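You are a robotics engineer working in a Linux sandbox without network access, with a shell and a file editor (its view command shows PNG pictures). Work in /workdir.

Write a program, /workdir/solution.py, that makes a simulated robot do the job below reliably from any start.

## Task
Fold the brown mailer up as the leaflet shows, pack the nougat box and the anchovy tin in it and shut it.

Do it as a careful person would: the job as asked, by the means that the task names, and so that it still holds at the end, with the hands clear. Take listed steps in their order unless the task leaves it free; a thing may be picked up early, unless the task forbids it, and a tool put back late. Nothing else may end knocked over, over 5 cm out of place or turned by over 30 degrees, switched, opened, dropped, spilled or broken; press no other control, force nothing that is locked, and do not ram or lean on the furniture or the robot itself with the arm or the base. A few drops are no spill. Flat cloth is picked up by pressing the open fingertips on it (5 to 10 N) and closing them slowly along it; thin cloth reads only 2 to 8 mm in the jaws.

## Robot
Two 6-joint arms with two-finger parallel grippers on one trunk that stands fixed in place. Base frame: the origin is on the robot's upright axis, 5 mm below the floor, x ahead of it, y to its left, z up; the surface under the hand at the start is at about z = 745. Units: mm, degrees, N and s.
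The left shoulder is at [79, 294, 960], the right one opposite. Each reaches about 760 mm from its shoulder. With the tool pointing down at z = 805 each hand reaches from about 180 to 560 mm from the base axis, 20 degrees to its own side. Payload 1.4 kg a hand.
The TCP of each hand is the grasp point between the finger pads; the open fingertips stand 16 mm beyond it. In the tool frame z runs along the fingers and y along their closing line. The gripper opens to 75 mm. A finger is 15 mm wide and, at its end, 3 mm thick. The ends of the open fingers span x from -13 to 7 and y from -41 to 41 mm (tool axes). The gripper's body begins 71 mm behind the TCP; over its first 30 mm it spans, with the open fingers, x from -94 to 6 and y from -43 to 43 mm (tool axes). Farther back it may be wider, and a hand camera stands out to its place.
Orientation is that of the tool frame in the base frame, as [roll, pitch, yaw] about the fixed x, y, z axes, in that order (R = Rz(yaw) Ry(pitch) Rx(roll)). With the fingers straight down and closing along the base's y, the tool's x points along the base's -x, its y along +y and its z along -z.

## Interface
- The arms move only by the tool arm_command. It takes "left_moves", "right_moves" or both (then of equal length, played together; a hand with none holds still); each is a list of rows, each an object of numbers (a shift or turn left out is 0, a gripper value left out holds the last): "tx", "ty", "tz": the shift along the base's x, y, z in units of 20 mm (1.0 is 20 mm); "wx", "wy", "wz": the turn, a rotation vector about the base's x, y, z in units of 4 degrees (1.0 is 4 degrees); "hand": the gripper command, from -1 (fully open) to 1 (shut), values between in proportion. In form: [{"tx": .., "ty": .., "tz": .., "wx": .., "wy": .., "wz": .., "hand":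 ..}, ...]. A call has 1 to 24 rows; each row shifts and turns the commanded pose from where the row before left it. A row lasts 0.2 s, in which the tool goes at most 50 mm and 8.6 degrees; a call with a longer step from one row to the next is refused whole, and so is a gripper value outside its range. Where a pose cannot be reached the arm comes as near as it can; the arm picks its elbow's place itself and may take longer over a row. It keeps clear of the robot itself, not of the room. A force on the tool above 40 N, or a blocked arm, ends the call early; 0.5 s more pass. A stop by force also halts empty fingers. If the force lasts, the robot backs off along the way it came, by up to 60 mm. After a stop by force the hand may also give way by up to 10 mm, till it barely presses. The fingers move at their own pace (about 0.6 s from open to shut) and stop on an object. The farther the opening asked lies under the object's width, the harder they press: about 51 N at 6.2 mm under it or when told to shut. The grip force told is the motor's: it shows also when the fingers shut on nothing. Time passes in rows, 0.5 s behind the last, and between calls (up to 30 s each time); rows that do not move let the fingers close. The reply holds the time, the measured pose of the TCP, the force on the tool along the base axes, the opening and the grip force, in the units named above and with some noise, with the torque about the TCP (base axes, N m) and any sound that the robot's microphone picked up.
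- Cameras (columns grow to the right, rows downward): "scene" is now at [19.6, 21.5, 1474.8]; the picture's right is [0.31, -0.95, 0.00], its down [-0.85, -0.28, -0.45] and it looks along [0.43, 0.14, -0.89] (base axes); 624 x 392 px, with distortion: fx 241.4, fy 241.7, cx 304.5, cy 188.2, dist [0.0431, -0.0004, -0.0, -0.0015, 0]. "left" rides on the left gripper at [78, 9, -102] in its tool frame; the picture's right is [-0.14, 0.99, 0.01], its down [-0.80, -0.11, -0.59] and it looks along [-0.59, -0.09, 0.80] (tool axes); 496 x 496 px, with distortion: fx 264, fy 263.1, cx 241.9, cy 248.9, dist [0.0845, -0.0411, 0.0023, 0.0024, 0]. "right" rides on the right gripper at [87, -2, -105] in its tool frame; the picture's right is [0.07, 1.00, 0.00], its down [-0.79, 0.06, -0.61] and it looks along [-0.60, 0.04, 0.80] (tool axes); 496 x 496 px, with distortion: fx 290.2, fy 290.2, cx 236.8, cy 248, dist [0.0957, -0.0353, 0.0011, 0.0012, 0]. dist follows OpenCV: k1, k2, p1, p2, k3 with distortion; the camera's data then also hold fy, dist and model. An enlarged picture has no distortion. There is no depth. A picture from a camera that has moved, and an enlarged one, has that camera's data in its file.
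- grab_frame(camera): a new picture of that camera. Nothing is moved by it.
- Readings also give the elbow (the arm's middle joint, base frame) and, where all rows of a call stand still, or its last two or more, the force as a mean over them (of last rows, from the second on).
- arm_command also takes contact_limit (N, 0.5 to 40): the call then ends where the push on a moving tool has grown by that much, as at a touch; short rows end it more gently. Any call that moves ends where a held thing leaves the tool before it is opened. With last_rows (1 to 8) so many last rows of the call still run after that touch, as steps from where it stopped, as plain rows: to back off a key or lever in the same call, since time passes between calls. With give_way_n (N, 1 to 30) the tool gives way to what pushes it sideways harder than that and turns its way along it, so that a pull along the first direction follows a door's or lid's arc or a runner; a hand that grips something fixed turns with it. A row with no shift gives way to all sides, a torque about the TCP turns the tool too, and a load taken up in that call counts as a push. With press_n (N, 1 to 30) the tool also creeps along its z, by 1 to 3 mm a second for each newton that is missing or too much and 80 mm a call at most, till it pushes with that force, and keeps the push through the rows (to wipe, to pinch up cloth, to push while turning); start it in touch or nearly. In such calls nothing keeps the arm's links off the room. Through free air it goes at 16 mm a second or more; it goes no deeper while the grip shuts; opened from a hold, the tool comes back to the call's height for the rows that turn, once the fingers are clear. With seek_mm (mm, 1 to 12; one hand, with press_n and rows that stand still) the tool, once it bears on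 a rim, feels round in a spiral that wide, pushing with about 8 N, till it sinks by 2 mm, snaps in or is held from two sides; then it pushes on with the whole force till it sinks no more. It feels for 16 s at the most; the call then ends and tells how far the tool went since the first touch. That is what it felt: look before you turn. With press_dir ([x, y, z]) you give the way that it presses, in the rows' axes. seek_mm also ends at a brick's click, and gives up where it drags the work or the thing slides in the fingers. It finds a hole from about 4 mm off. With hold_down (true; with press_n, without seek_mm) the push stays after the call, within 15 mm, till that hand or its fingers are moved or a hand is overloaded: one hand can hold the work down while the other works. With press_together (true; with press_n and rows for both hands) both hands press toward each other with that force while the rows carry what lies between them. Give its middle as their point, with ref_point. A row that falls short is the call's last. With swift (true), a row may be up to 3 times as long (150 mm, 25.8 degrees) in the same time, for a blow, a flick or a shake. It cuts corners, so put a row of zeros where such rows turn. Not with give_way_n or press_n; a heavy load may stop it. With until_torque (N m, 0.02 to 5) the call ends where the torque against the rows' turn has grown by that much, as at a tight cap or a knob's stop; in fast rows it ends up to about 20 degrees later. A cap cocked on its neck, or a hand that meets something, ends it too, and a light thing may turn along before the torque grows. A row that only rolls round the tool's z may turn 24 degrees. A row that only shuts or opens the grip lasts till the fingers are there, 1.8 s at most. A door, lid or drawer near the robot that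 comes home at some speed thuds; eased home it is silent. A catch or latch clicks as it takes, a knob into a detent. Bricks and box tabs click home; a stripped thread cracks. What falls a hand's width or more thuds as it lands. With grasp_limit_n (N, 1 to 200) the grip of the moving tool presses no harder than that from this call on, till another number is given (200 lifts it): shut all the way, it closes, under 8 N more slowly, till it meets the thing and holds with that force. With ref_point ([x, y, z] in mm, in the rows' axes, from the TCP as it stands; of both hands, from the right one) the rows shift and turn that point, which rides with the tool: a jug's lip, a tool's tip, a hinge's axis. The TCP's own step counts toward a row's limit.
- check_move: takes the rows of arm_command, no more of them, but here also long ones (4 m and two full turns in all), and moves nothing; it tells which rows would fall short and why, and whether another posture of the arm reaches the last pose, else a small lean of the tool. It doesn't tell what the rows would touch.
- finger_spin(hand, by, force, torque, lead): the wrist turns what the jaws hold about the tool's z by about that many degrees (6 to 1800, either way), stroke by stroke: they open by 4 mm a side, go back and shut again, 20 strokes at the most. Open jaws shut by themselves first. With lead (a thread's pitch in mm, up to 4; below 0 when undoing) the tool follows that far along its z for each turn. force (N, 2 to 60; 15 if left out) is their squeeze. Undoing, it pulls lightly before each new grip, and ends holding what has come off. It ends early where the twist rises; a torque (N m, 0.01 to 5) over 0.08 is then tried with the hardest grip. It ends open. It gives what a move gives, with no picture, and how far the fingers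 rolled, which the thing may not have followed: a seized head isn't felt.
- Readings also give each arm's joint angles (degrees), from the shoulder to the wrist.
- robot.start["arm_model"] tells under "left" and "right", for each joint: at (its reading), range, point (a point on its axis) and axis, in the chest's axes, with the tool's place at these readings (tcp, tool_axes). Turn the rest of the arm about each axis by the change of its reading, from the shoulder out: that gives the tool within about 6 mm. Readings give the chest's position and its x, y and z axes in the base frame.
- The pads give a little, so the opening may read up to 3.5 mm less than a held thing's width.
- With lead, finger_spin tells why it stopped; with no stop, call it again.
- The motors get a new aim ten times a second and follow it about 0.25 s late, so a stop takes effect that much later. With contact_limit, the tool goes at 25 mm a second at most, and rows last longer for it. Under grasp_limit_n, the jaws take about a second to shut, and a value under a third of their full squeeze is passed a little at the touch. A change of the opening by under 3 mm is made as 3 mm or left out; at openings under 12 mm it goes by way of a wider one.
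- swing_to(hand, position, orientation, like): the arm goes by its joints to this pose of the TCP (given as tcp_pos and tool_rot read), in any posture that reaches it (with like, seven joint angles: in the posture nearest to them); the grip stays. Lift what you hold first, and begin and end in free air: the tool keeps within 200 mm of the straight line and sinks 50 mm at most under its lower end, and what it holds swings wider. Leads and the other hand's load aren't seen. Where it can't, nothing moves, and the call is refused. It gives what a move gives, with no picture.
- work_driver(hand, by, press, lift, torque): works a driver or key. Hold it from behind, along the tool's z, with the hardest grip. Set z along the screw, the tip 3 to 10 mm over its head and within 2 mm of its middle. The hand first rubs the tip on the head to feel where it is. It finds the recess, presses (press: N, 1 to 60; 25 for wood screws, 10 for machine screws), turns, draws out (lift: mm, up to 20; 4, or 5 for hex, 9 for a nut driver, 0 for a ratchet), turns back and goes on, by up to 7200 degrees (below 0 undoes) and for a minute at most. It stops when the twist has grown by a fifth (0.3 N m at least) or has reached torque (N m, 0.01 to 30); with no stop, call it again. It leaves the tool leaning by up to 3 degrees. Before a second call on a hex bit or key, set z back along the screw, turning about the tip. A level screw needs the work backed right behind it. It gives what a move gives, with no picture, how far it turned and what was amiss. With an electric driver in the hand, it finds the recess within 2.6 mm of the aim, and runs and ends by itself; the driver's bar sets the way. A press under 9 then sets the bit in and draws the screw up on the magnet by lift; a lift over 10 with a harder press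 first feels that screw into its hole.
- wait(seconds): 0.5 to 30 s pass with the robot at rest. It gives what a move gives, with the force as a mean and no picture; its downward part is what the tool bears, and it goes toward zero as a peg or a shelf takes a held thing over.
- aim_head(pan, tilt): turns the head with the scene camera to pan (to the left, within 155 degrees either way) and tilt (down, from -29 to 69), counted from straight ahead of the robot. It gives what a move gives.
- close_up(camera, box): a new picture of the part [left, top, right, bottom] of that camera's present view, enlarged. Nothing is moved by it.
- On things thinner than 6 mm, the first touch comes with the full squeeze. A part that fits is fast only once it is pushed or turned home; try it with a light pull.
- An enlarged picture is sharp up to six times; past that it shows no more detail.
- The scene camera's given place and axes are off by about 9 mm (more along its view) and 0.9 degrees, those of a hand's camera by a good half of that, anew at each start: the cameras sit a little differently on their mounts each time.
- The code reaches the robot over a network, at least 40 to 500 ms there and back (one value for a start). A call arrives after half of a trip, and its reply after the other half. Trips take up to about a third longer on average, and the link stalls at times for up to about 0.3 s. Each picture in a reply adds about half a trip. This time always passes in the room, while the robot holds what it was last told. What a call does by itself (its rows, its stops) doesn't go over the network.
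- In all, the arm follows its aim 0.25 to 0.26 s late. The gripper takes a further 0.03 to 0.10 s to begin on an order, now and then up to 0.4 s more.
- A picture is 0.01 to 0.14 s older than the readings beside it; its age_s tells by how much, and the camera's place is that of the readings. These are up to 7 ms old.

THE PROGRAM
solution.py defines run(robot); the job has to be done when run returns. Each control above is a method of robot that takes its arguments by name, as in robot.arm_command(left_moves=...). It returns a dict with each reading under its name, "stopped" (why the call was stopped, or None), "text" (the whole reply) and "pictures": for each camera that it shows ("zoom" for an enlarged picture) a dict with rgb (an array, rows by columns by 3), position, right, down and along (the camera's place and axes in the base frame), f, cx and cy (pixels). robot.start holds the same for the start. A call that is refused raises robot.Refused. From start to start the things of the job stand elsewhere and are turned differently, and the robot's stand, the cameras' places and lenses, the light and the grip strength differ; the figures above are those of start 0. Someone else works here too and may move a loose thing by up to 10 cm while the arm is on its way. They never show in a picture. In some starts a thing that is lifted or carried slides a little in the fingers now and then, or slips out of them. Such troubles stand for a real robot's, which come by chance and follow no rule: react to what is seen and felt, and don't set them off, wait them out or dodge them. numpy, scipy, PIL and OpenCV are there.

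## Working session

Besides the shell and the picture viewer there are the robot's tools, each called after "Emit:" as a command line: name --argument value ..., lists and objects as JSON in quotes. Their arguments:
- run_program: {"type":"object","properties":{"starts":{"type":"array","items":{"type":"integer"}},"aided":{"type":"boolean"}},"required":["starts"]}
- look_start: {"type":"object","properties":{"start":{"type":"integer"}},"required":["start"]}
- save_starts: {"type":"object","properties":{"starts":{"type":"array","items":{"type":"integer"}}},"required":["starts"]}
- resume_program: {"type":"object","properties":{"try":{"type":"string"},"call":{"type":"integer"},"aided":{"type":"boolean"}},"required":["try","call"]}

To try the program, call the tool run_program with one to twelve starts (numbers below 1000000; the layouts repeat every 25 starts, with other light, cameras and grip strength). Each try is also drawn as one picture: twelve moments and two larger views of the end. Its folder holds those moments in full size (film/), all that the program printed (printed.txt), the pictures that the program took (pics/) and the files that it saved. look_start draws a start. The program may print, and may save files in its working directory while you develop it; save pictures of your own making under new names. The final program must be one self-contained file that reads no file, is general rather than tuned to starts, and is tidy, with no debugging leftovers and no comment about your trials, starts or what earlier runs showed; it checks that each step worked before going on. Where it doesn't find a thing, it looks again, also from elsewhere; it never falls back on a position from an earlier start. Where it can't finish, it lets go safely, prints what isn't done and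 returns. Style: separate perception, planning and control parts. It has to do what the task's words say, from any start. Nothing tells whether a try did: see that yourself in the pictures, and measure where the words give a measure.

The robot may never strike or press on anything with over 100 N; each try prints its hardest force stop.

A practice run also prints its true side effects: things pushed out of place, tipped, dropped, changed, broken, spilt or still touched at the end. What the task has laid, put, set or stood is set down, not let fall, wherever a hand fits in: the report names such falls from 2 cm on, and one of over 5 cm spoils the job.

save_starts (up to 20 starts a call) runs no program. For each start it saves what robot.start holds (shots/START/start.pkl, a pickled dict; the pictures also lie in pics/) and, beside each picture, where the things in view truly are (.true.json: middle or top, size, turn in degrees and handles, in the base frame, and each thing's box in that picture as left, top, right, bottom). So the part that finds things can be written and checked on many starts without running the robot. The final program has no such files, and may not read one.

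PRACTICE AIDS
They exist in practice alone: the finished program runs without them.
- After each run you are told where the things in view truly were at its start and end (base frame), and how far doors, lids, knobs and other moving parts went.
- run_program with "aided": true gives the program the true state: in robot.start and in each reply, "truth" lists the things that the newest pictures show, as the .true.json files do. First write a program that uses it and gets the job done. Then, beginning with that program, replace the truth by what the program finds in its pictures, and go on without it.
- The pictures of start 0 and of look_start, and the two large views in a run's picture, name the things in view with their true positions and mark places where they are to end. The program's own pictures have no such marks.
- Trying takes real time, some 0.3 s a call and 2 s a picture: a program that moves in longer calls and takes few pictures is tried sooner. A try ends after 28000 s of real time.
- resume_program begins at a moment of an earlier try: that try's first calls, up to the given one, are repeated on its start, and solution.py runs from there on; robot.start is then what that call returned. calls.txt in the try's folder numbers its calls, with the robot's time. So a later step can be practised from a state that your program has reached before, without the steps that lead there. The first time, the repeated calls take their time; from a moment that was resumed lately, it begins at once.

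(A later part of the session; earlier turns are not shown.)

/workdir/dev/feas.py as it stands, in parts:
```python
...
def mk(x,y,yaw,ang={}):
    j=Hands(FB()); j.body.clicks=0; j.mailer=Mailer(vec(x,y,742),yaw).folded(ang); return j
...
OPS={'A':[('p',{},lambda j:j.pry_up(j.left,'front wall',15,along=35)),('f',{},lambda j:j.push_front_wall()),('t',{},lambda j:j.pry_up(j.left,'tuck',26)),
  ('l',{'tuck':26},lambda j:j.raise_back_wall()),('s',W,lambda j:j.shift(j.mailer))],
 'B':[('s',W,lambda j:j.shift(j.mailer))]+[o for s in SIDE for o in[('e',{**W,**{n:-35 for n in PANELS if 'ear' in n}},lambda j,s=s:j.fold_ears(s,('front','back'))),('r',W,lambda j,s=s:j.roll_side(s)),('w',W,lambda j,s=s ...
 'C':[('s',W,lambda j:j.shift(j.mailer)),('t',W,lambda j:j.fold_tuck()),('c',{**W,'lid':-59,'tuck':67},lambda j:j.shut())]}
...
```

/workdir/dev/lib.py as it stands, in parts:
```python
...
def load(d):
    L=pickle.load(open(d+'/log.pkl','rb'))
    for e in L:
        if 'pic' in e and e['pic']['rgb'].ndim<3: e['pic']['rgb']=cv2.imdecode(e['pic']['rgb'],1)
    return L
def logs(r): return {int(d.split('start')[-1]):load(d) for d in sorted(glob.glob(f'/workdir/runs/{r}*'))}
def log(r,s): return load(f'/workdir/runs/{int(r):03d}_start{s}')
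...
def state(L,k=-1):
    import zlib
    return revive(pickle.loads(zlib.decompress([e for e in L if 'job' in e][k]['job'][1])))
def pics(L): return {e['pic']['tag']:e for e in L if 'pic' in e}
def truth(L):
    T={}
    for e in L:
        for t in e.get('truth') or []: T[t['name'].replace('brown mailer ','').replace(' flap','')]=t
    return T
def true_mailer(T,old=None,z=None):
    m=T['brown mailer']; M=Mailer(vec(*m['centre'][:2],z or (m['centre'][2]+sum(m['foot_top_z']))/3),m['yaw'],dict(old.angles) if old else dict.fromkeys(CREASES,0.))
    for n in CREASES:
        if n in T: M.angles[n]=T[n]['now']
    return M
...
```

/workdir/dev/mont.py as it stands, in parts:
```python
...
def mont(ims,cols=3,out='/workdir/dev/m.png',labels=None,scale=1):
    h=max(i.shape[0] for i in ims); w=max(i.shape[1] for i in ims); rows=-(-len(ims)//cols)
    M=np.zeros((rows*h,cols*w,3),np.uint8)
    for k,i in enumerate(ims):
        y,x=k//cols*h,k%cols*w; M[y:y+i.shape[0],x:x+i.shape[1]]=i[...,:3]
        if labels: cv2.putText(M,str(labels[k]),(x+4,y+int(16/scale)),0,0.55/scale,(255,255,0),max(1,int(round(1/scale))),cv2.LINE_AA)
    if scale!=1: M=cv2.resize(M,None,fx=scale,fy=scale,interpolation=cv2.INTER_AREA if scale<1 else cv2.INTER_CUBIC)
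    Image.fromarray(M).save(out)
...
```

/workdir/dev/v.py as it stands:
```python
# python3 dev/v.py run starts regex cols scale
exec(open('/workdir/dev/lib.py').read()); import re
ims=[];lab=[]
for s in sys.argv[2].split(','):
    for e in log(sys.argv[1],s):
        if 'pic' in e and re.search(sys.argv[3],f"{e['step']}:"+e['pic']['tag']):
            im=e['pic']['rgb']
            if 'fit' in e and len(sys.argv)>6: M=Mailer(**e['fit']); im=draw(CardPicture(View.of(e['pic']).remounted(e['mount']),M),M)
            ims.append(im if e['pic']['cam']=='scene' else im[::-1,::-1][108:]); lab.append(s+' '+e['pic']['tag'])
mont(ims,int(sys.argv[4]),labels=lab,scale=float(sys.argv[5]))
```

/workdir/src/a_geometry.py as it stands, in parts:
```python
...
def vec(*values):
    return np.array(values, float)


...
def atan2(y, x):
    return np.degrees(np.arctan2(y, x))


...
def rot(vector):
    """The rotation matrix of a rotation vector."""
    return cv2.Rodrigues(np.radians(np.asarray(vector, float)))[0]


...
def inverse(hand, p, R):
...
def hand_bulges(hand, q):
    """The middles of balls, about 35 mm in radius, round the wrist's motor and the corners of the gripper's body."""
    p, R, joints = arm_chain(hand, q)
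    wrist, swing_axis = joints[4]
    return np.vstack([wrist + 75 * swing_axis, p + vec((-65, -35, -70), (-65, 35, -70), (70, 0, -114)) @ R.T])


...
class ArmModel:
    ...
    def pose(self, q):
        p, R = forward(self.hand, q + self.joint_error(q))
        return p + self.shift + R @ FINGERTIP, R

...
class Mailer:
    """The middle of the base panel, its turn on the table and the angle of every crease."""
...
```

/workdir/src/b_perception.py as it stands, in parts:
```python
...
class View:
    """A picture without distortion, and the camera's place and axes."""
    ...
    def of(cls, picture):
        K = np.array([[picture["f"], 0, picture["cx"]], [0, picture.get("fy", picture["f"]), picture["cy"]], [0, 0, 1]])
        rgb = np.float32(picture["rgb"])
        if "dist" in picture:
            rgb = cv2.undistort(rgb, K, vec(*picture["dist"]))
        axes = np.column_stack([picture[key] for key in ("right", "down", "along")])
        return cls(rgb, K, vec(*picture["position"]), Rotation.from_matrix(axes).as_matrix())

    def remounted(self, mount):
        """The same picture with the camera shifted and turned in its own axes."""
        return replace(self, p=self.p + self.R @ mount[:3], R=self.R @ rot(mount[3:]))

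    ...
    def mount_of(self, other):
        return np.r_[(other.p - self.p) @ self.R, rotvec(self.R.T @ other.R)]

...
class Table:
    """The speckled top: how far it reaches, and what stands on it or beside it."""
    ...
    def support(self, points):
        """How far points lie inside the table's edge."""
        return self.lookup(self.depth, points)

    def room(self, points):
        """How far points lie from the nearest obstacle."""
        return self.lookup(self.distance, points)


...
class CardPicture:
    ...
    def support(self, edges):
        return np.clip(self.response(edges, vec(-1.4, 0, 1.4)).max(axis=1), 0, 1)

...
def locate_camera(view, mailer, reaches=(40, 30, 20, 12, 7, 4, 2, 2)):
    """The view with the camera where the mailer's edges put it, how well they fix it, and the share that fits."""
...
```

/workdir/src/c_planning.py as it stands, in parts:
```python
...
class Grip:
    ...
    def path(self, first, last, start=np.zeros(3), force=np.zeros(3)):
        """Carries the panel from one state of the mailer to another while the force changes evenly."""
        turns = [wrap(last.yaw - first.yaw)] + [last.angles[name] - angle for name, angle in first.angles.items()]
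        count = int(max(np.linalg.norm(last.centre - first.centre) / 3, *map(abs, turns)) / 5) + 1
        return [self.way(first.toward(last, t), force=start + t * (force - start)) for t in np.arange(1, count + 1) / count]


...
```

View /workdir/runs/059_start31/film.png

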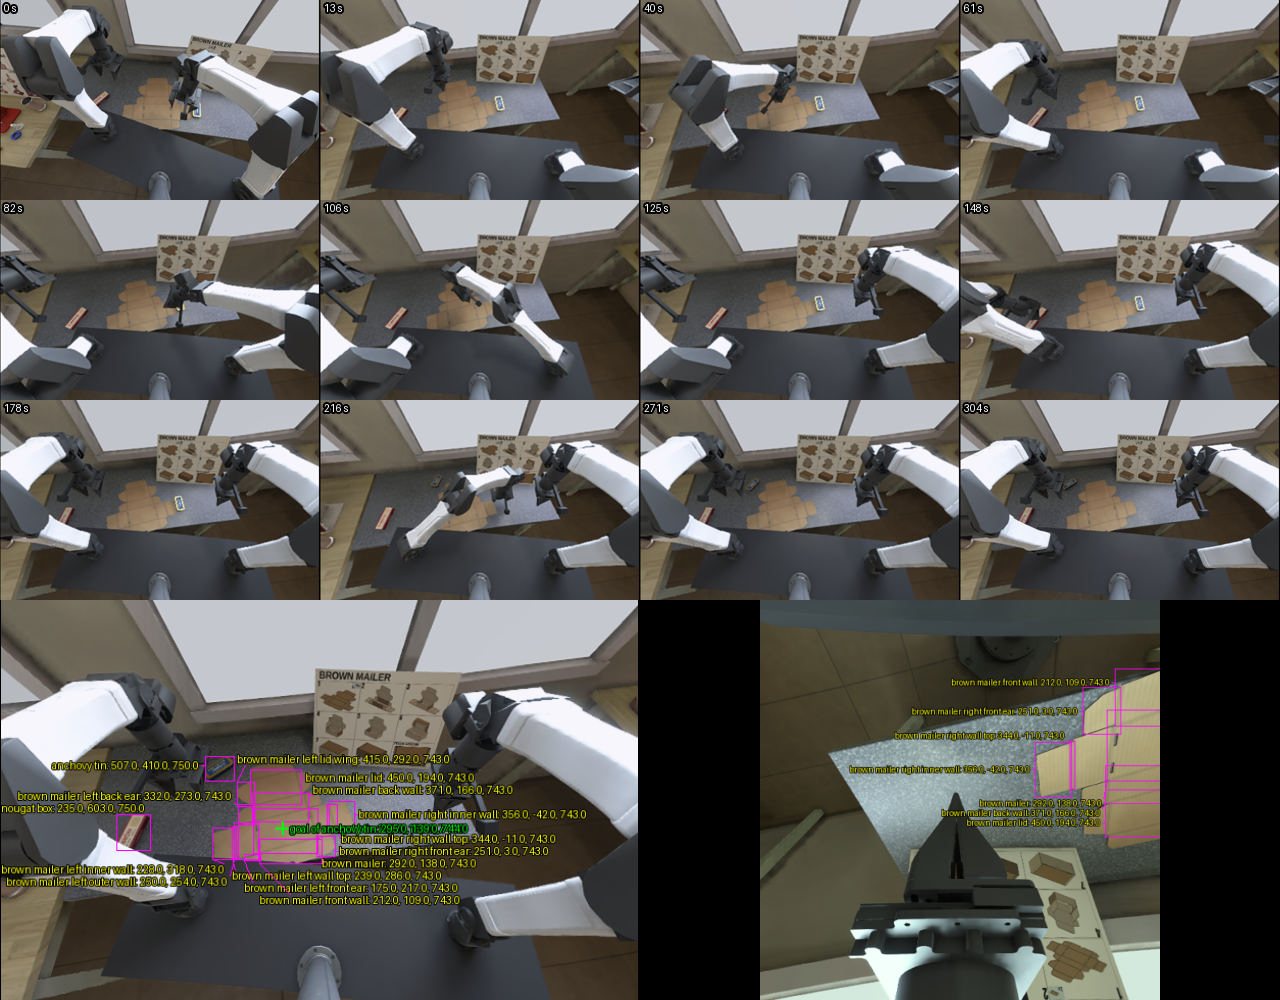

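```bash
cd /workdir && sed -n '/== 1/,$p' runs/059_start31/out.txt | grep -v "NOTE\|TROUBLE" | cut -c1-170; cat >> dev/lib.py <<'E'
def jq(e,h): return inverse(h,vec(*e[h+'_tcp_pos']),Rotation.from_euler('xyz',e[h+'_tool_rot'],degrees=True).as_matrix())
def show(L,I,h):
    for i in I:
        e=L[i-1]
        if h+'_tcp_pos' in e: q=jq(e,h); print(i,e['call'][:5],e['time_s'],vec(*e[h+'_tcp_pos']).round(),q.round(),'F',e[h+'_ft_force'],'w',e[h+'_grip_width'],e[h+'_grip_force'],'motor',hand_bulges(h,q)[0].round(),e.get('heard') or '')
E
cat > /tmp/a.py <<'E'
exec(open('/workdir/dev/lib.py').read())
L=log(59,31); show(L,(125,126,146,147,165,166),'left'); tb=state(L)['job']['table']
print([ (k,v['centre'],v['size']) for k,v in truth(L).items() if 'now' not in v])
L=log(59,26); show(L,(122,123,124,125,126,127),'right'); print(L[124]['text'][-600:])
E
python3 /tmp/a.py; python3 dev/v.py 59 31 '^1:.*(saw|s_$)' 5 .45
```

```text
== 1 make room for the work #85 t134 cpu11
stations [[405.0, 160.0], [355.0, 180.0], [410.0, 40.0], [410.0, 10.0]]
SAW #97 nou [235.6 533.4 741.8] 162 -> ([-0.2, 0.5], -1) c0.68 true ([241.0, 533.0, 750.0], -19.0, 0) left p15 [342 0] w13
. picked #99 t155 l e[0 0 -1] F[0 0 0] w48.8 | 292 138 -70
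. carried #101 t158 l e[-1 -1 -2] F[0 0 0] w48.8 | 292 138 -70
. placed #113 t168 l e[-1 0 3] F[1 0 0] w48.8 | 292 138 -70
SAW #116 nou [230. 605. 741.8] 0 -> ([0.0, -0.5], 1) c0.71 true ([235.0, 603.0, 750.0], 0.0, 0)
LOOK #118 t178 q1.00 288 141 -70 (-4 +3 +0 -0) lfe=86(-0)
SAW #122 anc [383.6 -93.3 741.8] 12 -> ([1.9, -3.9], 0) c0.56 true ([387.0, -98.0, 750.0], 12.0, 0) left p15 [12 0] w13
. picked #124 t192 l e[-1 -1 0] F[0 0 0] w49.3 | 292 138 -70
LOOK #130 t209 q1.00 288 141 -70 (-4 +3 +0 -0) lfe=86(-0)
SAW #134 anc [385.5 -97.2 741.8] 12 -> None c0.04 true ([539.0, 365.0, 750.0], -10.0, 0) left p15 [12 0] w13
SAW #144 anc [533. 366.8 741.8] 170 -> ([-1.4, 2.0], 0) c0.56 true ([539.0, 365.0, 750.0], -10.0, 0) left p15 [350 0] w13
. picked #146 t246 l e[0 2 0] F[0 0 0] w49.3 | 292 138 -70
LOOK #152 t260 q1.00 288 141 -70 (-4 +3 +0 -0) lfe=86(-0)
SAW #155 anc [531.6 368.8 741.8] 170 -> ([-33.1, 18.9], -14) c0.58 true ([504.0, 386.0, 750.0], -24.0, 0) left p15 [350 330] w13
SAW #163 anc [497.9 388.1 741.8] 157 -> ([-0.6, 2.2], 0) c0.53 true ([504.0, 386.0, 750.0], -24.0, 0) left p15 [337 330] w13
. picked #165 t292 l e[0 2 0] F[0 0 0] w49.3 | 292 138 -70
LOOK #170 t304 q1.00 288 141 -70 (-4 +3 +0 -0) lfe=86(-0)
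EXC Trouble('a move was cut short: stopped in row 13 (left hand): the arm was blocked (forearm on something outside); the commanded pose is now the measured one') ['make_
125 arm_c 198.0 [574. 233. 808.] [-6. 63. 48. 56. -1. 10.] F [-5.4, 1.0, 0.3] w 49.3 12.5 motor [652. 234. 996.] 
126 arm_c 201.1 [539. 370. 807.] [ 11.  64.  46.  66. -11. -14.] F [-1.4, -0.3, -0.1] w 49.3 12.4 motor [638. 411. 981.] 
147 arm_c 249.1 [509. 392. 836.] [ 13.  58.  50.  71.  -8. -22.] F [-8.7, -6.6, 2.7] w 49.3 7.9 motor [ 618.  425. 1005.] 
166 arm_c 295.4 [507. 418. 831.] [ 16.  58.  51.  71. -13. -47.] F [7.0, 2.3, 0.4] w 49.3 7.6 motor [608. 453. 999.] Traceback (most recent call last):
  File "/tmp/a.py", line 3, in <module>
    print([ (k,v['centre'],v['size']) for k,v in truth(L).items() if 'now' not in v])
               ~^^^^^^^^^^
KeyError: 'centre'
```

View /workdir/dev/m.png

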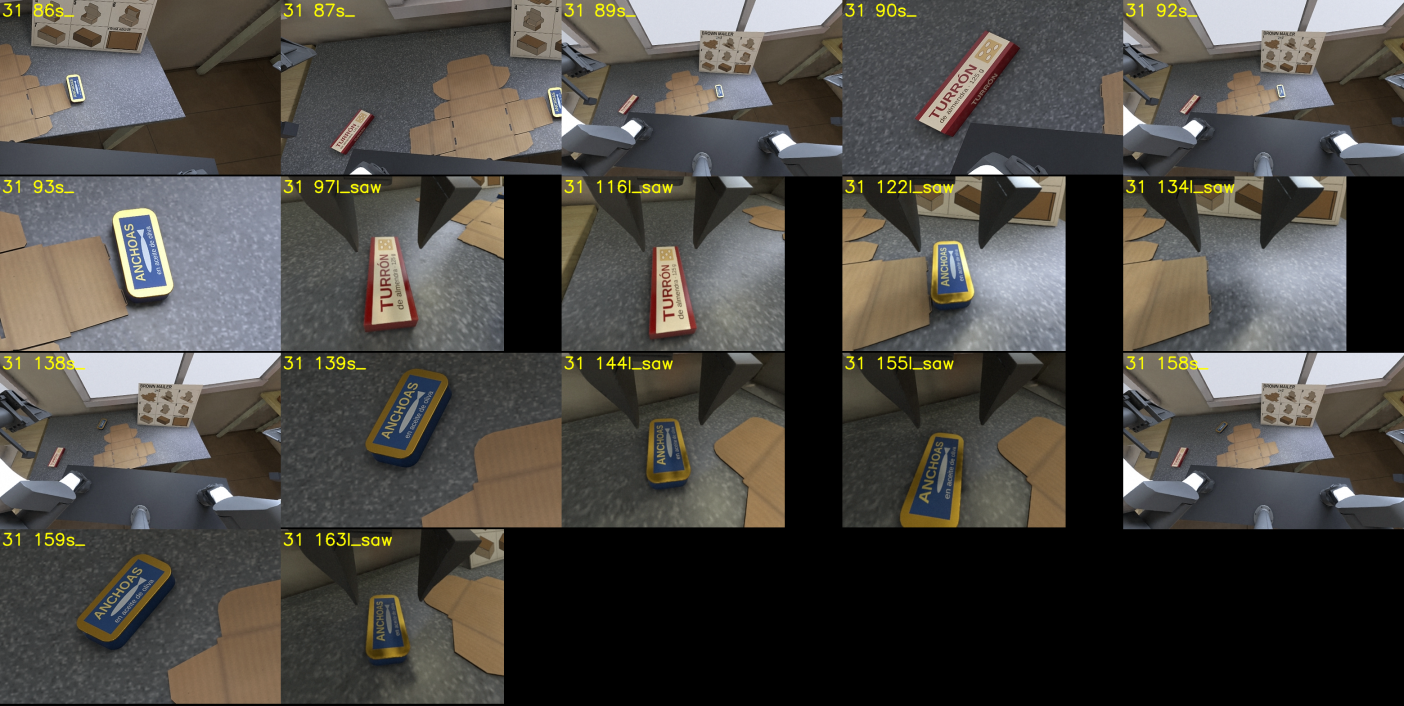

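```bash
cd /workdir && cat > /tmp/a.py <<'E'
exec(open('/workdir/dev/lib.py').read())
L=log(59,31); S=state(L); tb=Table([View.of(L[i]['pic']).remounted(S['eyes']['mount']) for i in (85,86)],S['job']['mailer']); print(tb.room(vec((652,234,0),(638,411,0),(618,425,0),(608,453,0))))
L=log(59,26); show(L,(123,125,126),'right')
L=log(59,29); show(L,(210,211,212,213,538,539),'right')
L=log(59,43); show(L,(344,345,346),'left'); show(L,range(343,352),'right')
E
python3 /tmp/a.py; for s in 29 30; do echo; sed -n '/== 3/,$p' runs/059_start$s/out.txt | grep -v "NOTE\|TROUBLE" | cut -c1-150 | head -52; done
```

```text
[50.6  0.4 26.3 45.4]
123 arm_c 172.8 [ 534. -203.  763.] [ 11.  55.  73.  42. -11. -49.] F [2.2, 1.0, 2.2] w 47.0 13.0 motor [ 603. -190.  949.] 
125 arm_c 175.6 [ 564. -242.  807.] [  6.  58.  58.  53.  -9. -41.] F [-0.8, -0.1, -0.3] w 23.0 0.1 motor [ 635. -235.  995.] 
126 arm_c 179.2 [ 548. -232.  872.] [  8.  51.  55.  62. -10. -42.] F [-0.7, -0.1, -1.7] w 37.0 0.0 motor [ 619. -223. 1059.] 
210 arm_c 281.2 [525.  82. 746.] [ 34.  61.  83. -12.   7. -49.] F [-8.4, -12.5, 14.1] w 0.0 39.8 motor [513.   9. 931.] 
211 arm_c 282.2 [529.  96. 746.] [ 35.  63.  79. -11.   7. -50.] F [-5.2, -6.8, 6.6] w 0.0 39.9 motor [516.  22. 930.] 
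212 arm_c 283.4 [533. 106. 748.] [ 36.  65.  76. -10.   7. -50.] F [0.3, 0.6, -0.2] w 0.0 39.8 motor [518.  31. 931.] 
213 arm_c 287.0 [534. 106. 748.] [ 36.  65.  76. -10.   7. -50.] F [1.5, 1.0, -0.2] w 0.0 39.9 motor [519.  30. 931.] 
538 arm_c 819.3 [397. -82. 820.] [ 19.  29. 113.  26.  20. -94.] F [-1.1, 1.1, -1.5] w 0.0 40.1 motor [ 470. -161.  973.] 
539 arm_c 823.0 [508. -73. 832.] [ 15.  55.  64.  57.  22. -88.] F [0.0, 0.5, -0.3] w 0.0 39.9 motor [ 601. -156.  973.] 
344 arm_c 650.7 [447. 391. 788.] [ 34.  55.  88.  43. -62. -23.] F [-1.3, 0.2, 4.4] w 71.4 0.0 motor [474. 576. 869.] 
345 arm_c 653.8 [470. 367. 774.] [ 30.  56.  92.  28. -63. -12.] F [1.2, -1.5, 0.6] w 36.4 0.1 motor [496. 548. 866.] 
346 arm_c 658.3 [438. 422. 806.] [ 38.  56.  83.  53. -63. -29.] F [-1.4, -4.6, 1.5] w 50.4 0.0 motor [455. 612. 876.] 
343 arm_c 646.5 [428.  87. 759.] [ 44.  60.  67.  33.  -4. -42.] F [-0.2, 0.2, 26.2] w 0.0 24.0 motor [472. 103. 953.] 
344 arm_c 650.7 [427.  87. 758.] [ 44.  60.  67.  33.  -4. -43.] F [-0.6, 0.1, 24.8] w 0.0 24.1 motor [471. 104. 952.] 
345 arm_c 653.8 [432.  92. 765.] [ 44.  59.  66.  33.  -4. -43.] F [0.4, -0.4, 5.2] w 0.0 24.5 motor [473. 105. 960.] 
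346 arm_c 658.3 [433.  92. 766.] [ 44.  59.  66.  33.  -4. -43.] F [-0.4, -0.1, 4.9] w 0.0 24.2 motor [473. 105. 962.] 
347 arm_c 663.0 [433.  92. 766.] [ 44.  59.  66.  33.  -4. -43.] F [-0.1, -0.4, 3.5] w 0.0 24.3 motor [473. 105. 962.] 
348 swing 664.1 [433.  92. 766.] [ 44.  59.  66.  33.  -4. -43.] F [-0.6, 0.5, 3.6] w 0.0 24.6 motor [473. 105. 962.] 
349 arm_c 667.8 [486. 163. 932.] [ 45.  52.  50.  33.  -3. -45.] F [6.1, 5.2, 0.8] w 0.0 24.4 motor [ 472.  118. 1126.] 
350 arm_c 669.2 [ 489.  166. 1028.] [ 45.  59.  19.  54.  -3. -45.] F [-2.3, -2.2, -0.6] w 0.0 24.6 motor [ 465.  110. 1218.] 
351 arm_c 670.4 [ 488.  166. 1026.] [ 45.  60.  16.  56.  -3. -45.] F [-1.6, -1.6, 1.4] w 0.0 24.0 motor [ 465.  111. 1217.] 

== 3 raise the front wall #296 t409 cpu15
. stroke 64.8 10.5 #302 t427 l e[-9 -3 0] F[0 0 -24] w64.2 | 407 91 -3 fw=17
. stroke 63.6 14.8 #308 t442 l e[-9 -6 0] F[0 0 -24] w57.0 | 407 91 -3 fw=29
LOOK #313 t452 q1.00 408 90 -3 (+1 -1 -1 -0) fw=13
. pushed #339 t488 r e[2 3 -1] F[0 1 -2] w0.0 | 410 88 -3 fw=51
LOOK #344 t498 q0.98 411 86 -3 (+1 -1 -1 -0) fw=50
. pushed #371 t536 r e[1 -1 1] F[0 4 -10] w0.0 | 412 85 -2 fw=159 lfe=-73 rfe=-73
LOOK #376 t546 q0.98 413 83 -3 (+1 -2 -1 -1) fw=94 lfe=-43(-40) rfe=-40
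== 4 raise the back wall #377 t549 cpu19
. stroke 63.0 8.9 #382 t565 l e[-5 1 -1] F[0 0 -24] w62.1 | 412 87 -2 fw=94 t=15
. stroke 62.4 7.3 #388 t579 l e[-4 2 -1] F[0 0 -24] w59.4 | 412 89 -2 t=26
. stroke 59.7 14.2 #394 t594 l e[-4 6 -2] F[0 0 -24] w51.0 | 412 90 -2 t=46
LOOK #399 t602 q0.98 413 88 -3 (+1 -1 -1 -0) t=23(20)
. lifted #410 t638 l e[4 1 3] F[0 0 0] w40.2 | 412 91 -2 bw=44 lfe=-40 rfe=-40 t=-1
. pushed #436 t666 l e[3 7 -3] F[-4 -9 -15] w0.0 | 412 90 -2 bw=159 lbe=-70 l=-81 rbe=-70 t=-3
LOOK #441 t678 q0.90 413 89 -3 (+1 -1 -1 -1) bw=87 l=-44 t=-1 lbe=-38 rbe=-35(-37)
== 5 fold in the ears #442 t681 cpu21
LOOK #448 t702 q0.94 416 52 -89 (+1 -2 -1 -1) fw=95 bw=80 t=-7 lfe=-39
. pushed #475 t736 l e[-1 -1 1] F[0 0 -2] w0.0 | 415 54 -88 bw=80 fw=90 lbe=-36 lfe=145 l=-45 rbe=-37
. pushed #503 t768 l e[1 2 1] F[1 0 -1] w0.0 | 415 54 -88 lbe=147 lfe=85
LOOK #508 t779 q0.96 416 52 -89 (+1 -2 -1 -1) fw=91 lfe=85 lbe=86
. pushed #536 t815 r e[-1 -1 -1] F[0 0 -1] w0.0 | 415 54 -88 fw=88 lbe=86 rfe=144
LOOK #545 t839 q0.98 424 46 -88 (+0 -2 -1 -1) fw=89 rfe=84
. pushed #574 t876 r e[1 1 0] F[0 1 0] w0.0 | 407 65 -84 bw=75 rbe=144 rfe=84
LOOK #579 t886 q0.98 437 47 -76 (+1 -2 -1 -1) bw=74 rbe=82
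== 6 roll in the right side #580 t888 cpu25
. turned #584 t901 r e[2 1 11] F[0 0 0] w2.4 | 442 52 -79 tilt3 bw=80 rbe=87
LOOK #587 t908 q0.98 441 50 -80 (+0 -2 -1 -1) bw=80
. turned #591 t921 r e[-1 0 3] F[0 0 0] w2.4 | 446 53 -81 tilt1 bw=87 rfe=81
LOOK #594 t928 q0.98 446 51 -82 (+1 -2 -1 -1) bw=84 t=-11(-2)
. turned #598 t942 r e[-1 2 0] F[0 0 0] w2.4 | 448 55 -83 bw=88 rbe=89
LOOK #601 t948 q0.98 448 53 -83 (+0 -2 -1 -0) bw=87
. clamped #604 t957 l e[103 -83 79] F[0 0 0] w0.0 | 448 55 -83 bw=78 rbe=84
. outer #611 t978 r e[-7 5 -2] F[0 1 0] w0.0 | 448 56 -83 tilt4 l=-48 rfe=87
. over #624 t992 r e[-2 -1 -1] F[0 -1 -1] w46.2 | 448 57 -83 tilt3 rfe=84
LOOK #631 t1007 q0.98 449 54 -84 (-0 -2 -1 -1) bw=77 l=-45(-47)
. turned #635 t1020 r e[-1 3 3] F[0 0 0] w2.4 | 457 63 -87 bw=88
LOOK #638 t1027 q0.98 458 61 -88 (+1 -2 -1 -1) bw=87 rlw=1
. clamped #641 t1036 l e[101 -84 78] F[0 0 0] w0.0 | 457 63 -87 bw=78
. outer #648 t1057 r e[-4 5 2] F[0 1 0] w0.0 | 443 57 -81 tilt9 bw=72 rfe=94
. over #661 t1070 r e[-1 0 -1] F[0 0 -1] w46.2 | 442 59 -82 tilt10 rfe=84
. down #667 t1075 r e[0 2 0] F[1 0 -2] w46.2 | 443 59 -82 tilt9 rfe=88
. shut #672 t1080 r e[0 2 -1] F[0 0 0] w14.7 | 444 67 -82 tilt8 rfe=84
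. squeezed #674 t1084 r e[-1 0 -1] F[0 0 0] w2.1 | 444 69 -83 tilt8 rfe=86
. free #676 t1087 r e[2 3 1] F[0 0 0] w29.4 | 444 69 -83 tilt7 rfe=84
LOOK #679 t1094 q0.98 445 68 -83 (+0 -2 -1 -0) bw=72 rlw=-3
. turned #683 t1108 r e[4 3 13] F[0 0 0] w2.4 | 449 73 -85 tilt2 fw=90 rbe=88
LOOK #686 t1115 q0.98 448 71 -86 (+1 -2 -1 -1) bw=74
. turned #690 t1128 r e[1 2 13] F[0 0 0] w2.4 | 451 76 -87 tilt5 bw=74 l=-46 rfe=83
LOOK #693 t1136 q0.98 451 74 -88 (+1 -2 -1 -0) bw=75
. turned #697 t1149 r e[-1 3 10] F[0 0 0] w2.4 | 458 82 -92 tilt4 bw=80 rbe=85
LOOK #700 t1157 q0.98 457 79 -93 (+0 -3 -1 -1) bw=80

== 3 raise the front wall #235 t317 cpu19
. stroke 60.4 11.9 #241 t336 l e[-6 -4 -1] F[0 0 -24] w60.0 | 456 76 0 fw=13
. stroke 59.7 8.9 #247 t350 l e[-7 -3 -1] F[0 0 -24] w58.9 | 456 76 0 fw=23
LOOK #252 t360 q0.99 459 69 -0 (+3 -7 +0 -0) fw=10(8)
. pushed #276 t394 r e[-1 2 -1] F[-1 0 -1] w0.0 | 459 71 1 fw=52
LOOK #281 t404 q0.98 462 64 0 (+3 -7 +0 -1) fw=51
. pushed #309 t443 r e[0 -2 -1] F[0 6 -10] w0.0 | 459 70 1 fw=159 lfe=-73 rfe=-73
LOOK #314 t453 q0.98 463 64 0 (+4 -6 +0 -1) fw=94 lfe=-41 rfe=-40
== 4 raise the back wall #315 t455 cpu22
. stroke 63.5 10.5 #320 t471 l e[-4 1 -1] F[0 0 -24] w62.7 | 460 73 1 fw=95 t=14
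. stroke 63.1 9.9 #326 t485 l e[-4 4 -2] F[0 0 -24] w58.1 | 459 76 1 t=24
. stroke 58.5 13.5 #332 t500 l e[-4 8 -2] F[0 0 -24] w50.9 | 459 76 1 t=43
LOOK #337 t508 q0.98 463 69 0 (+4 -7 +0 -1) t=22(18)
. lifted #349 t545 l e[2 1 0] F[0 0 0] w40.3 | 459 77 1 bw=45 lfe=-40 rfe=-40 t=-1
. pushed #376 t573 l e[4 7 -3] F[-3 -9 -15] w0.0 | 459 76 1 bw=159 lbe=-72 l=-81 rbe=-72 t=-3
LOOK #381 t586 q0.91 461 70 1 (+2 -6 +0 -0) bw=89 l=-47(-45) t=1(-3) lbe=-40 rbe=-35
== 5 fold in the ears #382 t589 cpu25
LOOK #388 t610 q0.95 438 2 -89 (+3 -6 +0 -1) bw=82 t=-5
. pushed #416 t645 l e[-2 2 0] F[1 1 0] w0.0 | 435 8 -88 bw=80 fw=91 lbe=-38 lfe=146 l=-45 rbe=-38
. pushed #444 t677 l e[1 1 0] F[0 0 1] w0.0 | 435 7 -89 lbe=150 lfe=86
LOOK #449 t688 q0.96 438 1 -89 (+3 -7 +0 +0) fw=89 lfe=87 lbe=87
. pushed #477 t724 r e[-2 -1 2] F[-1 0 0] w0.0 | 436 7 -89 fw=87 lbe=87 rfe=147
. pushed #505 t757 r e[1 -2 -1] F[0 0 0] w0.0 | 436 7 -88 rbe=143 rfe=86
LOOK #510 t767 q0.98 438 1 -89 (+2 -6 +0 -1) fw=86 rfe=87 rbe=83
== 6 roll in the right side #511 t769 cpu28
. turned #515 t783 r e[2 1 2] F[0 0 0] w2.3 | 437 5 -89 bw=87 rbe=89
LOOK #518 t789 q0.98 440 -1 -89 (+3 -6 +0 -0) bw=88
. clamped #521 t798 l e[-2 -1 0] F[0 0 0] w2.3 | 438 2 -89 lbe=90 lfe=90 rbe=83
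. outer #528 t819 r e[1 0 1] F[0 1 0] w0.0 | 437 8 -90 lbe=92 lfe=92 rbe=88 rfe=88 row=79
. over #541 t832 r e[-3 4 1] F[-1 0 -4] w46.4 | 435 10 -91 lfe=94 rbe=90 rfe=90 riw=16 row=90 rwt=99
. down #547 t836 r e[0 0 -2] F[0 -1 -3] w46.4 | 435 10 -91 riw=50
LOOK #556 t855 q0.93 447 -9 -91 (+4 -7 +0 -1) bw=86(84) rfe=24(86) row=116(52) rwt=-77(56) riw=-44(58)
. clamped #559 t867 l e[31 -15 35] F[0 0 0] w2.3 | 474 -34 -73 bw=82 lbe=73 lfe=85 rbe=83 riw=58
. outer #563 t877 r e[-3 5 3] F[0 1 0] w0.0 | 480 -35 -70 tilt1 fw=91 lbe=70 rfe=87 row=50 rwt=56
. over #576 t890 r e[3 0 1] F[0 0 -1] w46.0 | 484 -35 -68 lbe=68
. down #582 t894 r e[3 -2 23] F[-2 1 -8] w46.7 | 485 -35 -67
. shut #587 t899 r e[23 11 23] F[-5 -1 -6] w27.0 | 501 -35 -58 lbe=58
. squeezed #589 t902 r e[23 11 23] F[-5 -1 -6] w26.6 | 501 -35 -58
. free #591 t906 r e[25 1 -3] F[0 0 0] w31.2 | 490 -52 -60 tilt14 bw=90 fw=71 low=6 rfe=86
LOOK #594 t913 q0.91 482 -46 -61 (+2 -6 +0 -0) fw=75 bw=85(83) lbe=70 rfe=15(86) row=110(50) rwt=-77(56) riw=-47(58)
. turned #598 t932 r e[10 4 14] F[0 0 0] w2.3 | 454 20 -60 tilt11 bw=82 fw=77 lbe=70 rfe=67 riw=46 row=-0 rwt=44
LOOK #601 t939 q0.91 460 13 -60 (+3 -6 +0 -1) llw=-9(-1) rfe=2(67) row=93(13) rwt=-79(46) riw=-25(46)
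. turned #605 t957 r e[3 1 3] F[0 0 0] w2.3 | 455 16 -56 tilt1 fw=88 low=0 rfe=87 row=14 rwt=46
LOOK #608 t964 q0.91 458 11 -57 (+3 -5 +0 -1) fw=87(88) llw=-10(-1) rfe=1(84) row=93(14) rwt=-79(46) riw=-25(46)
. clamped #611 t976 l e[31 -16 35] F[0 0 0] w0.0 | 455 16 -56 rfe=84
LOOK #615 t986 q0.91 458 11 -57 (+3 -5 +0 -1) llw=-11(-1) rfe=1(84) row=93(14) rwt=-79(46) riw=-25(46)
EXC Trouble('the right hand cannot reach [ 566. -153.  786.]') ['<lambda>:1570', 'roll_in:1805', 'achieve:1594']
```

```bash
cd /workdir && grep -l set_wall dev/exp/*; sed -n '/== 4/,$p' runs/059_start43/out.txt | grep -v "NOTE\|TROUBLE" | cut -c1-120 | head -6; cat > /tmp/a.py <<'E'
exec(open('/workdir/dev/lib.py').read())
L=log(59,30); S=state(L); m=S['right']['model']
for a,b in((252,277),(281,300)):
  M=Mailer(**L[a-1]['fit']); o=''
  for e in L[a+2:b]:
    if 'time_s' in e: p=(m.pose(jq(e,'right'))[0]-M.centre)@M.axes; o+=' %.0f/%.0f'%(atan2(p[2],-p[1]-54),np.hypot(p[2],p[1]+54))
  print(o)
E
python3 /tmp/a.py; python3 dev/v.py 59 30,26 '^3:.*(pushed|look)|^4:.*pushed' 6 .45
```

```text
dev/exp/h2.py
== 4 raise the back wall #319 t577 cpu17
. stroke 54.6 11.9 #324 t595 l e[-3 3 -1] F[0 0 -24] w54.0 | 457 98 -4 tilt7 fw=96 t=14
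. stroke 54.3 9.1 #330 t611 l e[-4 3 -2] F[0 0 -24] w53.5 | 457 99 -4 tilt7 t=25
. stroke 52.9 7.7 #336 t628 l e[-3 3 -2] F[0 0 -24] w51.5 | 457 100 -4 tilt7 t=45
LOOK #341 t639 q0.94 461 102 -4 (+4 +3 -6 -0) tilt6 bw=-6(6) t=23(20) lbe=-9(1) low=-12(0)
LOOK #353 t672 q0.95 460 101 -4 (+3 +2 -3 -0) tilt3 fw=98(95) bw=-5(4) rfe=-39(-43)
 4/58 12/57 20/56 28/55 48/45 54/43 67/41 86/42 109/69 119/57 123/38 134/42 146/47 162/39 161/44 157/52 157/54 159/51 159/50 159/50 159/49 77/46
 10/49 23/48 33/48 48/48 54/47 67/47 78/47 91/47 101/45 116/46 128/46 135/46 140/46 144/46 146/46 147/46 149/46
```

View /workdir/dev/m.png

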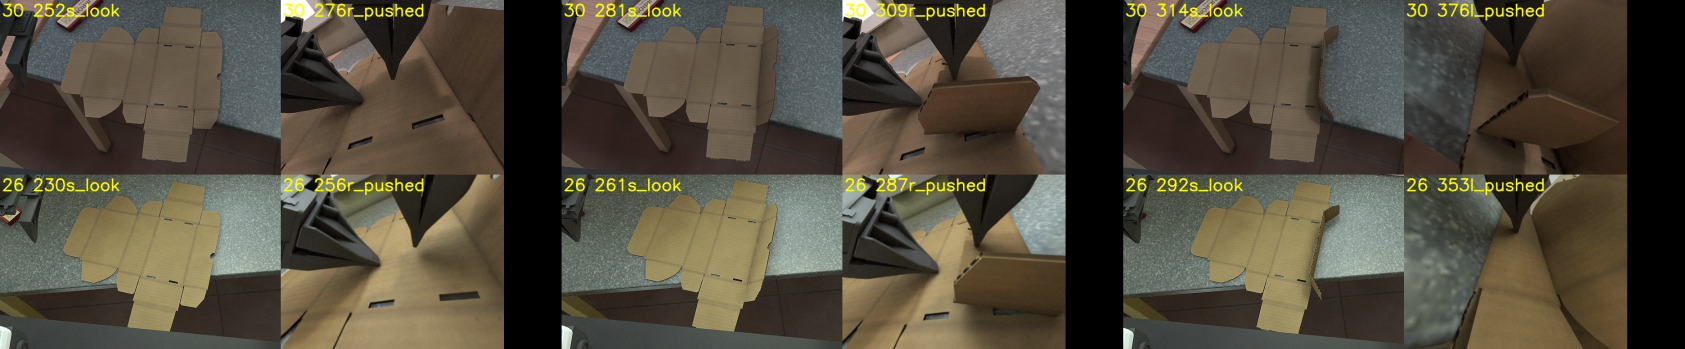

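```bash
cd /workdir && cat > dev/leafc.py <<'E'
import sys; sys.argv=['x']; __name__='x'
exec(open('/workdir/dev/feas.py').read()); import json
def leaf(s):
    for f in glob.glob(f'/workdir/shots/{s}/pics/*.true.json'):
        J=json.load(open(f)); J=J if isinstance(J,list) else J.get('things',J)
        for t in J:
            if t['name']=='mailer leaflet': return t
LF={s:leaf(s) for s in range(25)}
def dist(t,P):
    R=rot((t['yaw']+90)*Z)@rot(27*Y); d=abs((P-t['centre'])@R)-(2,210,149); return np.linalg.norm(np.maximum(d,0),axis=-1)
def clear(st,x,y,yaw,S):
    out={s:(999,) for s in S}
    for n,ang,f in OPS[st]:
        j=mk(x,y,yaw,ang)
        try: f(j)
        except Trouble: n+='!'
        for s in S: d=(dist(LF[s],np.array(j.body.pts))-RAD).min(0); out[s]=min(out[s],(d.min(),n+str(d.argmin())))
    return ' '.join('%d:%.0f%s'%(s,*v) for s,v in out.items() if v[0]<30)
E
cat > /tmp/a.py <<'E'
exec(open('/workdir/dev/leafc.py').read())
print(LF[4]); print([(s,t['centre'][:2],t['yaw']) for s,t in LF.items() if t and t['centre'][0]+.0*t['centre'][1]<690 and t['centre'][1]>-350])
S=[s for s in LF if LF[s]]
for a in [('B',410,40,-90),('B',390,40,-90),('B',390,70,-90),('B',410,70,-90),('B',395,50,-100),('B',440,20,-90),('A',405,80,-3),('A',405,160,-3),('C',410,10,0),('C',400,30,-5)]: print(a,clear(*a,S))
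E
python3 /tmp/a.py; python3 dev/feas.py A "(-26,-18)" "(400,430,460,490)" "(40,70,100,130)";  python3 dev/feas.py B "(-96,-84)" "(370,385,400,430)" "(60,80,100,120)"
```

```text
None
[(10, [670.0, -186.0], -85.0)]
('B', 410, 40, -90) 
('B', 390, 40, -90) 
('B', 390, 70, -90) 
('B', 410, 70, -90) 
('B', 395, 50, -100) 
('B', 440, 20, -90) 10:11e17 12:4e17 16:-0r17
('A', 405, 80, -3) 
('A', 405, 160, -3) 
('C', 410, 10, 0) 
('C', 400, 30, -5) 
A yaw -26 [40, 70, 100, 130]
400 f!l!     f!l!     f!l!     f!l!    
430 f!l!     f!l!     f!l!     f!l!    
460 f3l!     l!       l!       l!      
490 t!l!     t!l!     t!l!     t!l!    
A yaw -18 [40, 70, 100, 130]
400 f!       f!       f!l!     f!l!    
430 .        l!       l!       l!      
460 l!       l!       l!       l!      
490 l!       l!       l!       l!      
B yaw -96 [60, 80, 100, 120]
370 e5       ege!     ege!     ege!    
385 .        e5       ege!     ege!    
400 .        e5       e!       ege!    
430 .        .        e5       e5      
B yaw -84 [60, 80, 100, 120]
370 .        eg       ege5     ege5    
385 .        .        ege5     ege5    
400 .        .        .        ege5    
430 .        .        .        e!      
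```

```bash
cd /workdir && sed -i "s/^LF={s:leaf(s) for s in range(25)}/LF={s:leaf(s) for s in range(25)}\nfor s,L in {**logs('056'),**logs('059')}.items(): LF[s%25]=truth(L).get('mailer leaflet') or LF[s%25]/" dev/leafc.py && cat > /tmp/a.py <<'E'
exec(open('/workdir/dev/leafc.py').read())
print(LF[4]); print([(s,t['centre'][:2],t['yaw']) for s,t in LF.items() if t])
S=[s for s in LF if LF[s]]
for a in [('B',410,40,-90),('B',390,40,-90),('B',390,60,-90),('B',410,70,-90),('B',390,50,-82),('B',390,50,-98),('A',405,80,-3),('A',405,160,-3),('C',410,10,0),('C',395,20,-5)]: print(a,clear(*a,S))
for s in (43,30,27):
    L=logs('056')[s]; T=truth(L); P=pics(L); G=true_mailer(T); z=View.of(P['blank']['pic']); mt=z.mount_of(locate_camera(z,G)[0]); tb=Table([View.of(P[k]['pic']).remounted(mt) for k in('tr','tl')],G)
    print(s,[(y,200+int(np.argmax(tb.support(np.array([(x,y,0) for x in range(200,600)]))>0))) for y in (-200,0,200,300,400)])
E
python3 /tmp/a.py
```

```text
{'name': 'mailer leaflet', 'centre': [645.0, -353.0, 865.0], 'size': [420.0, 193.0, 265.0], 'yaw': -93.0, 'tilt': 0, 'foot_top_z': [733.0, 998.0]}
[(1, [774.0, -226.0], -90.0), (3, [544.0, -526.0], -109.0), (4, [645.0, -353.0], -93.0), (5, [636.0, -547.0], -113.0), (6, [659.0, -139.0], -91.0), (10, [670.0, -186.0], -85.0), (12, [588.0, -421.0], -107.0), (13, [511.0, -433.0], -119.0), (15, [595.0, -476.0], -105.0), (16, [501.0, -462.0], -118.0), (18, [779.0, -289.0], -102.0)]
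('B', 410, 40, -90) 4:30e17 6:29e17
('B', 390, 40, -90) 
('B', 390, 60, -90) 
('B', 410, 70, -90) 
('B', 390, 50, -82) 4:29e17 6:26e17 13:1r17 16:5r17
('B', 390, 50, -98) 
('A', 405, 80, -3) 
('A', 405, 160, -3) 
('C', 410, 10, 0) 
('C', 395, 20, -5) 
43 [(-200, 378), (0, 363), (200, 353), (300, 348), (400, 343)]
30 [(-200, 308), (0, 338), (200, 373), (300, 393), (400, 408)]
27 [(-200, 388), (0, 348), (200, 308), (300, 288), (400, 273)]
```

```bash
cd /workdir && cat > /tmp/a.py <<'E'
exec(open('/workdir/dev/lib.py').read())
for s,L in logs('059').items():
    last=None
    for i,e in enumerate(L):
        for t in e.get('truth') or []:
            if t['name']=='mailer leaflet' and t['centre']!=last: last=t['centre']; print(s,i+1,e['step'],last,t['yaw'])
E
python3 /tmp/a.py; sed -n '/== 2/,/== 3/p' runs/059_start29/out.txt | grep -v "NOTE\|TROUBLE" | cut -c1-120; grep -h stations runs/059*/out.txt
```

```text
26 58 0 [774.0, -226.0, 875.0] -90.0
29 58 0 [637.0, -276.0, 865.0] -100.0
29 701 6 [645.0, -353.0, 865.0] -93.0
30 121 1 [636.0, -547.0, 879.0] -113.0
31 58 0 [659.0, -139.0, 874.0] -91.0
38 3 0 [511.0, -433.0, 867.0] -119.0
43 58 0 [779.0, -289.0, 878.0] -102.0
== 2 lay the blank straight #143 t196 cpu11
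. drag [-114. -82. 1.5] to [396.1 172.7] -114 #168 t222 l e[-2 -2 1] F[-2 0 -7] w0.0
. drag [105. 170. 1.5] #168 t222 r e[0 2 -3] F[2 1 -7] w0.0
LOOK #170 t229 q1.00 387 175 -120 (+2 -2 -1 -1) fw=3(0)
. drag [-130. -0. 1.5] to [380.9 177.4] -60 #194 t256 l e[0 -2 1] F[-2 -1 -7] w0.0
. drag [130. 0. 1.5] #194 t256 r e[-1 1 -1] F[3 2 -7] w0.0
LOOK #196 t262 q1.00 382 186 -71 (+1 -3 -1 -0) fw=5(0) bw=1
LOOK #219 t300 q1.00 344 196 -52 (+1 -2 -1 -0) bw=2(-0)
. drag [-114. 82. 1.5] to [375. 180.] -52 #230 t314 l e[-3 1 1] F[3 -3 -7] w0.0
. drag [130. 0. 1.5] #230 t314 r e[0 0 0] F[3 0 -7] w0.0
LOOK #232 t320 q1.00 378 181 -52 (+0 -2 -1 -1)
. drag [-0. 240. 1.5] to [375. 180.] -3 #253 t345 l e[1 1 0] F[-3 0 -7] w0.0
. drag [185. -0. 1.5] #253 t345 r e[-1 0 -2] F[3 6 -7] w0.0
LOOK #255 t352 q0.99 341 179 -29 (+1 -1 -1 -0)
. drag [-0. 240. 1.5] to [375. 180.] -3 #273 t373 l e[-1 -1 2] F[-3 0 -7] w0.0
. drag [130. 0. 1.5] #273 t373 r e[2 0 0] F[1 2 -7] w0.0
LOOK #275 t380 q1.00 371 178 -6 (+1 -2 -1 -1) fw=3(0) bw=1
. drag [0. 240. 1.5] to [405. 80.] -3 #293 t402 l e[0 -2 2] F[1 -3 -7] w0.0
. drag [130. -0. 1.5] #293 t402 r e[-1 1 -1] F[1 -2 -7] w0.0
LOOK #295 t408 q1.00 408 91 -3 (+1 -1 -1 -0) fw=0 bw=-1 lwt=0
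== 3 raise the front wall #296 t409 cpu15
stations [[415.0, 80.0], [415.0, 80.0], [415.0, 40.0], [410.0, 10.0]]
stations [[405.0, 80.0], [375.0, 180.0], [410.0, 50.0], [410.0, 10.0]]
stations [[455.0, 70.0], [455.0, 70.0], [435.0, 0.0], [430.0, 10.0]]
stations [[405.0, 160.0], [355.0, 180.0], [410.0, 40.0], [410.0, 10.0]]
stations [[405.0, 80.0], [425.0, 80.0], [410.0, 30.0], [410.0, 10.0]]
stations [[455.0, 100.0], [455.0, 100.0], [455.0, 40.0], [445.0, 10.0]]
```

```bash
cd /workdir && grep "SAW.*anc" runs/059_start29/out.txt | cut -c1-110; python3 - <<'E'
import sys,glob; sys.path.insert(0,'dev'); from mont import *
F=sorted(glob.glob('runs/059_start29/film/*scene*.png')) or sorted(glob.glob('runs/059_start29/film/*.png')); F=F[2:11]
ims=[np.array(Image.open(f)) for f in F]; h,w=ims[0].shape[:2]
mont([i[:h*2//3,w//4:w*7//8] for i in ims],3,labels=[f.split('/')[-1] for f in F],scale=1100/3/(w*5/8))
E
```

```text
SAW #121 anc [381.4 -195.5 731.2] 120 -> ([-0.3, 0.0], 1) c0.56 true ([382.0, -194.0, 743.0], 121.0, 0) right 
SAW #140 anc [380. -415. 731.2] 120 -> ([1.3, -2.6], -1) c0.60 true ([386.0, -412.0, 743.0], 120.0, 0)
```

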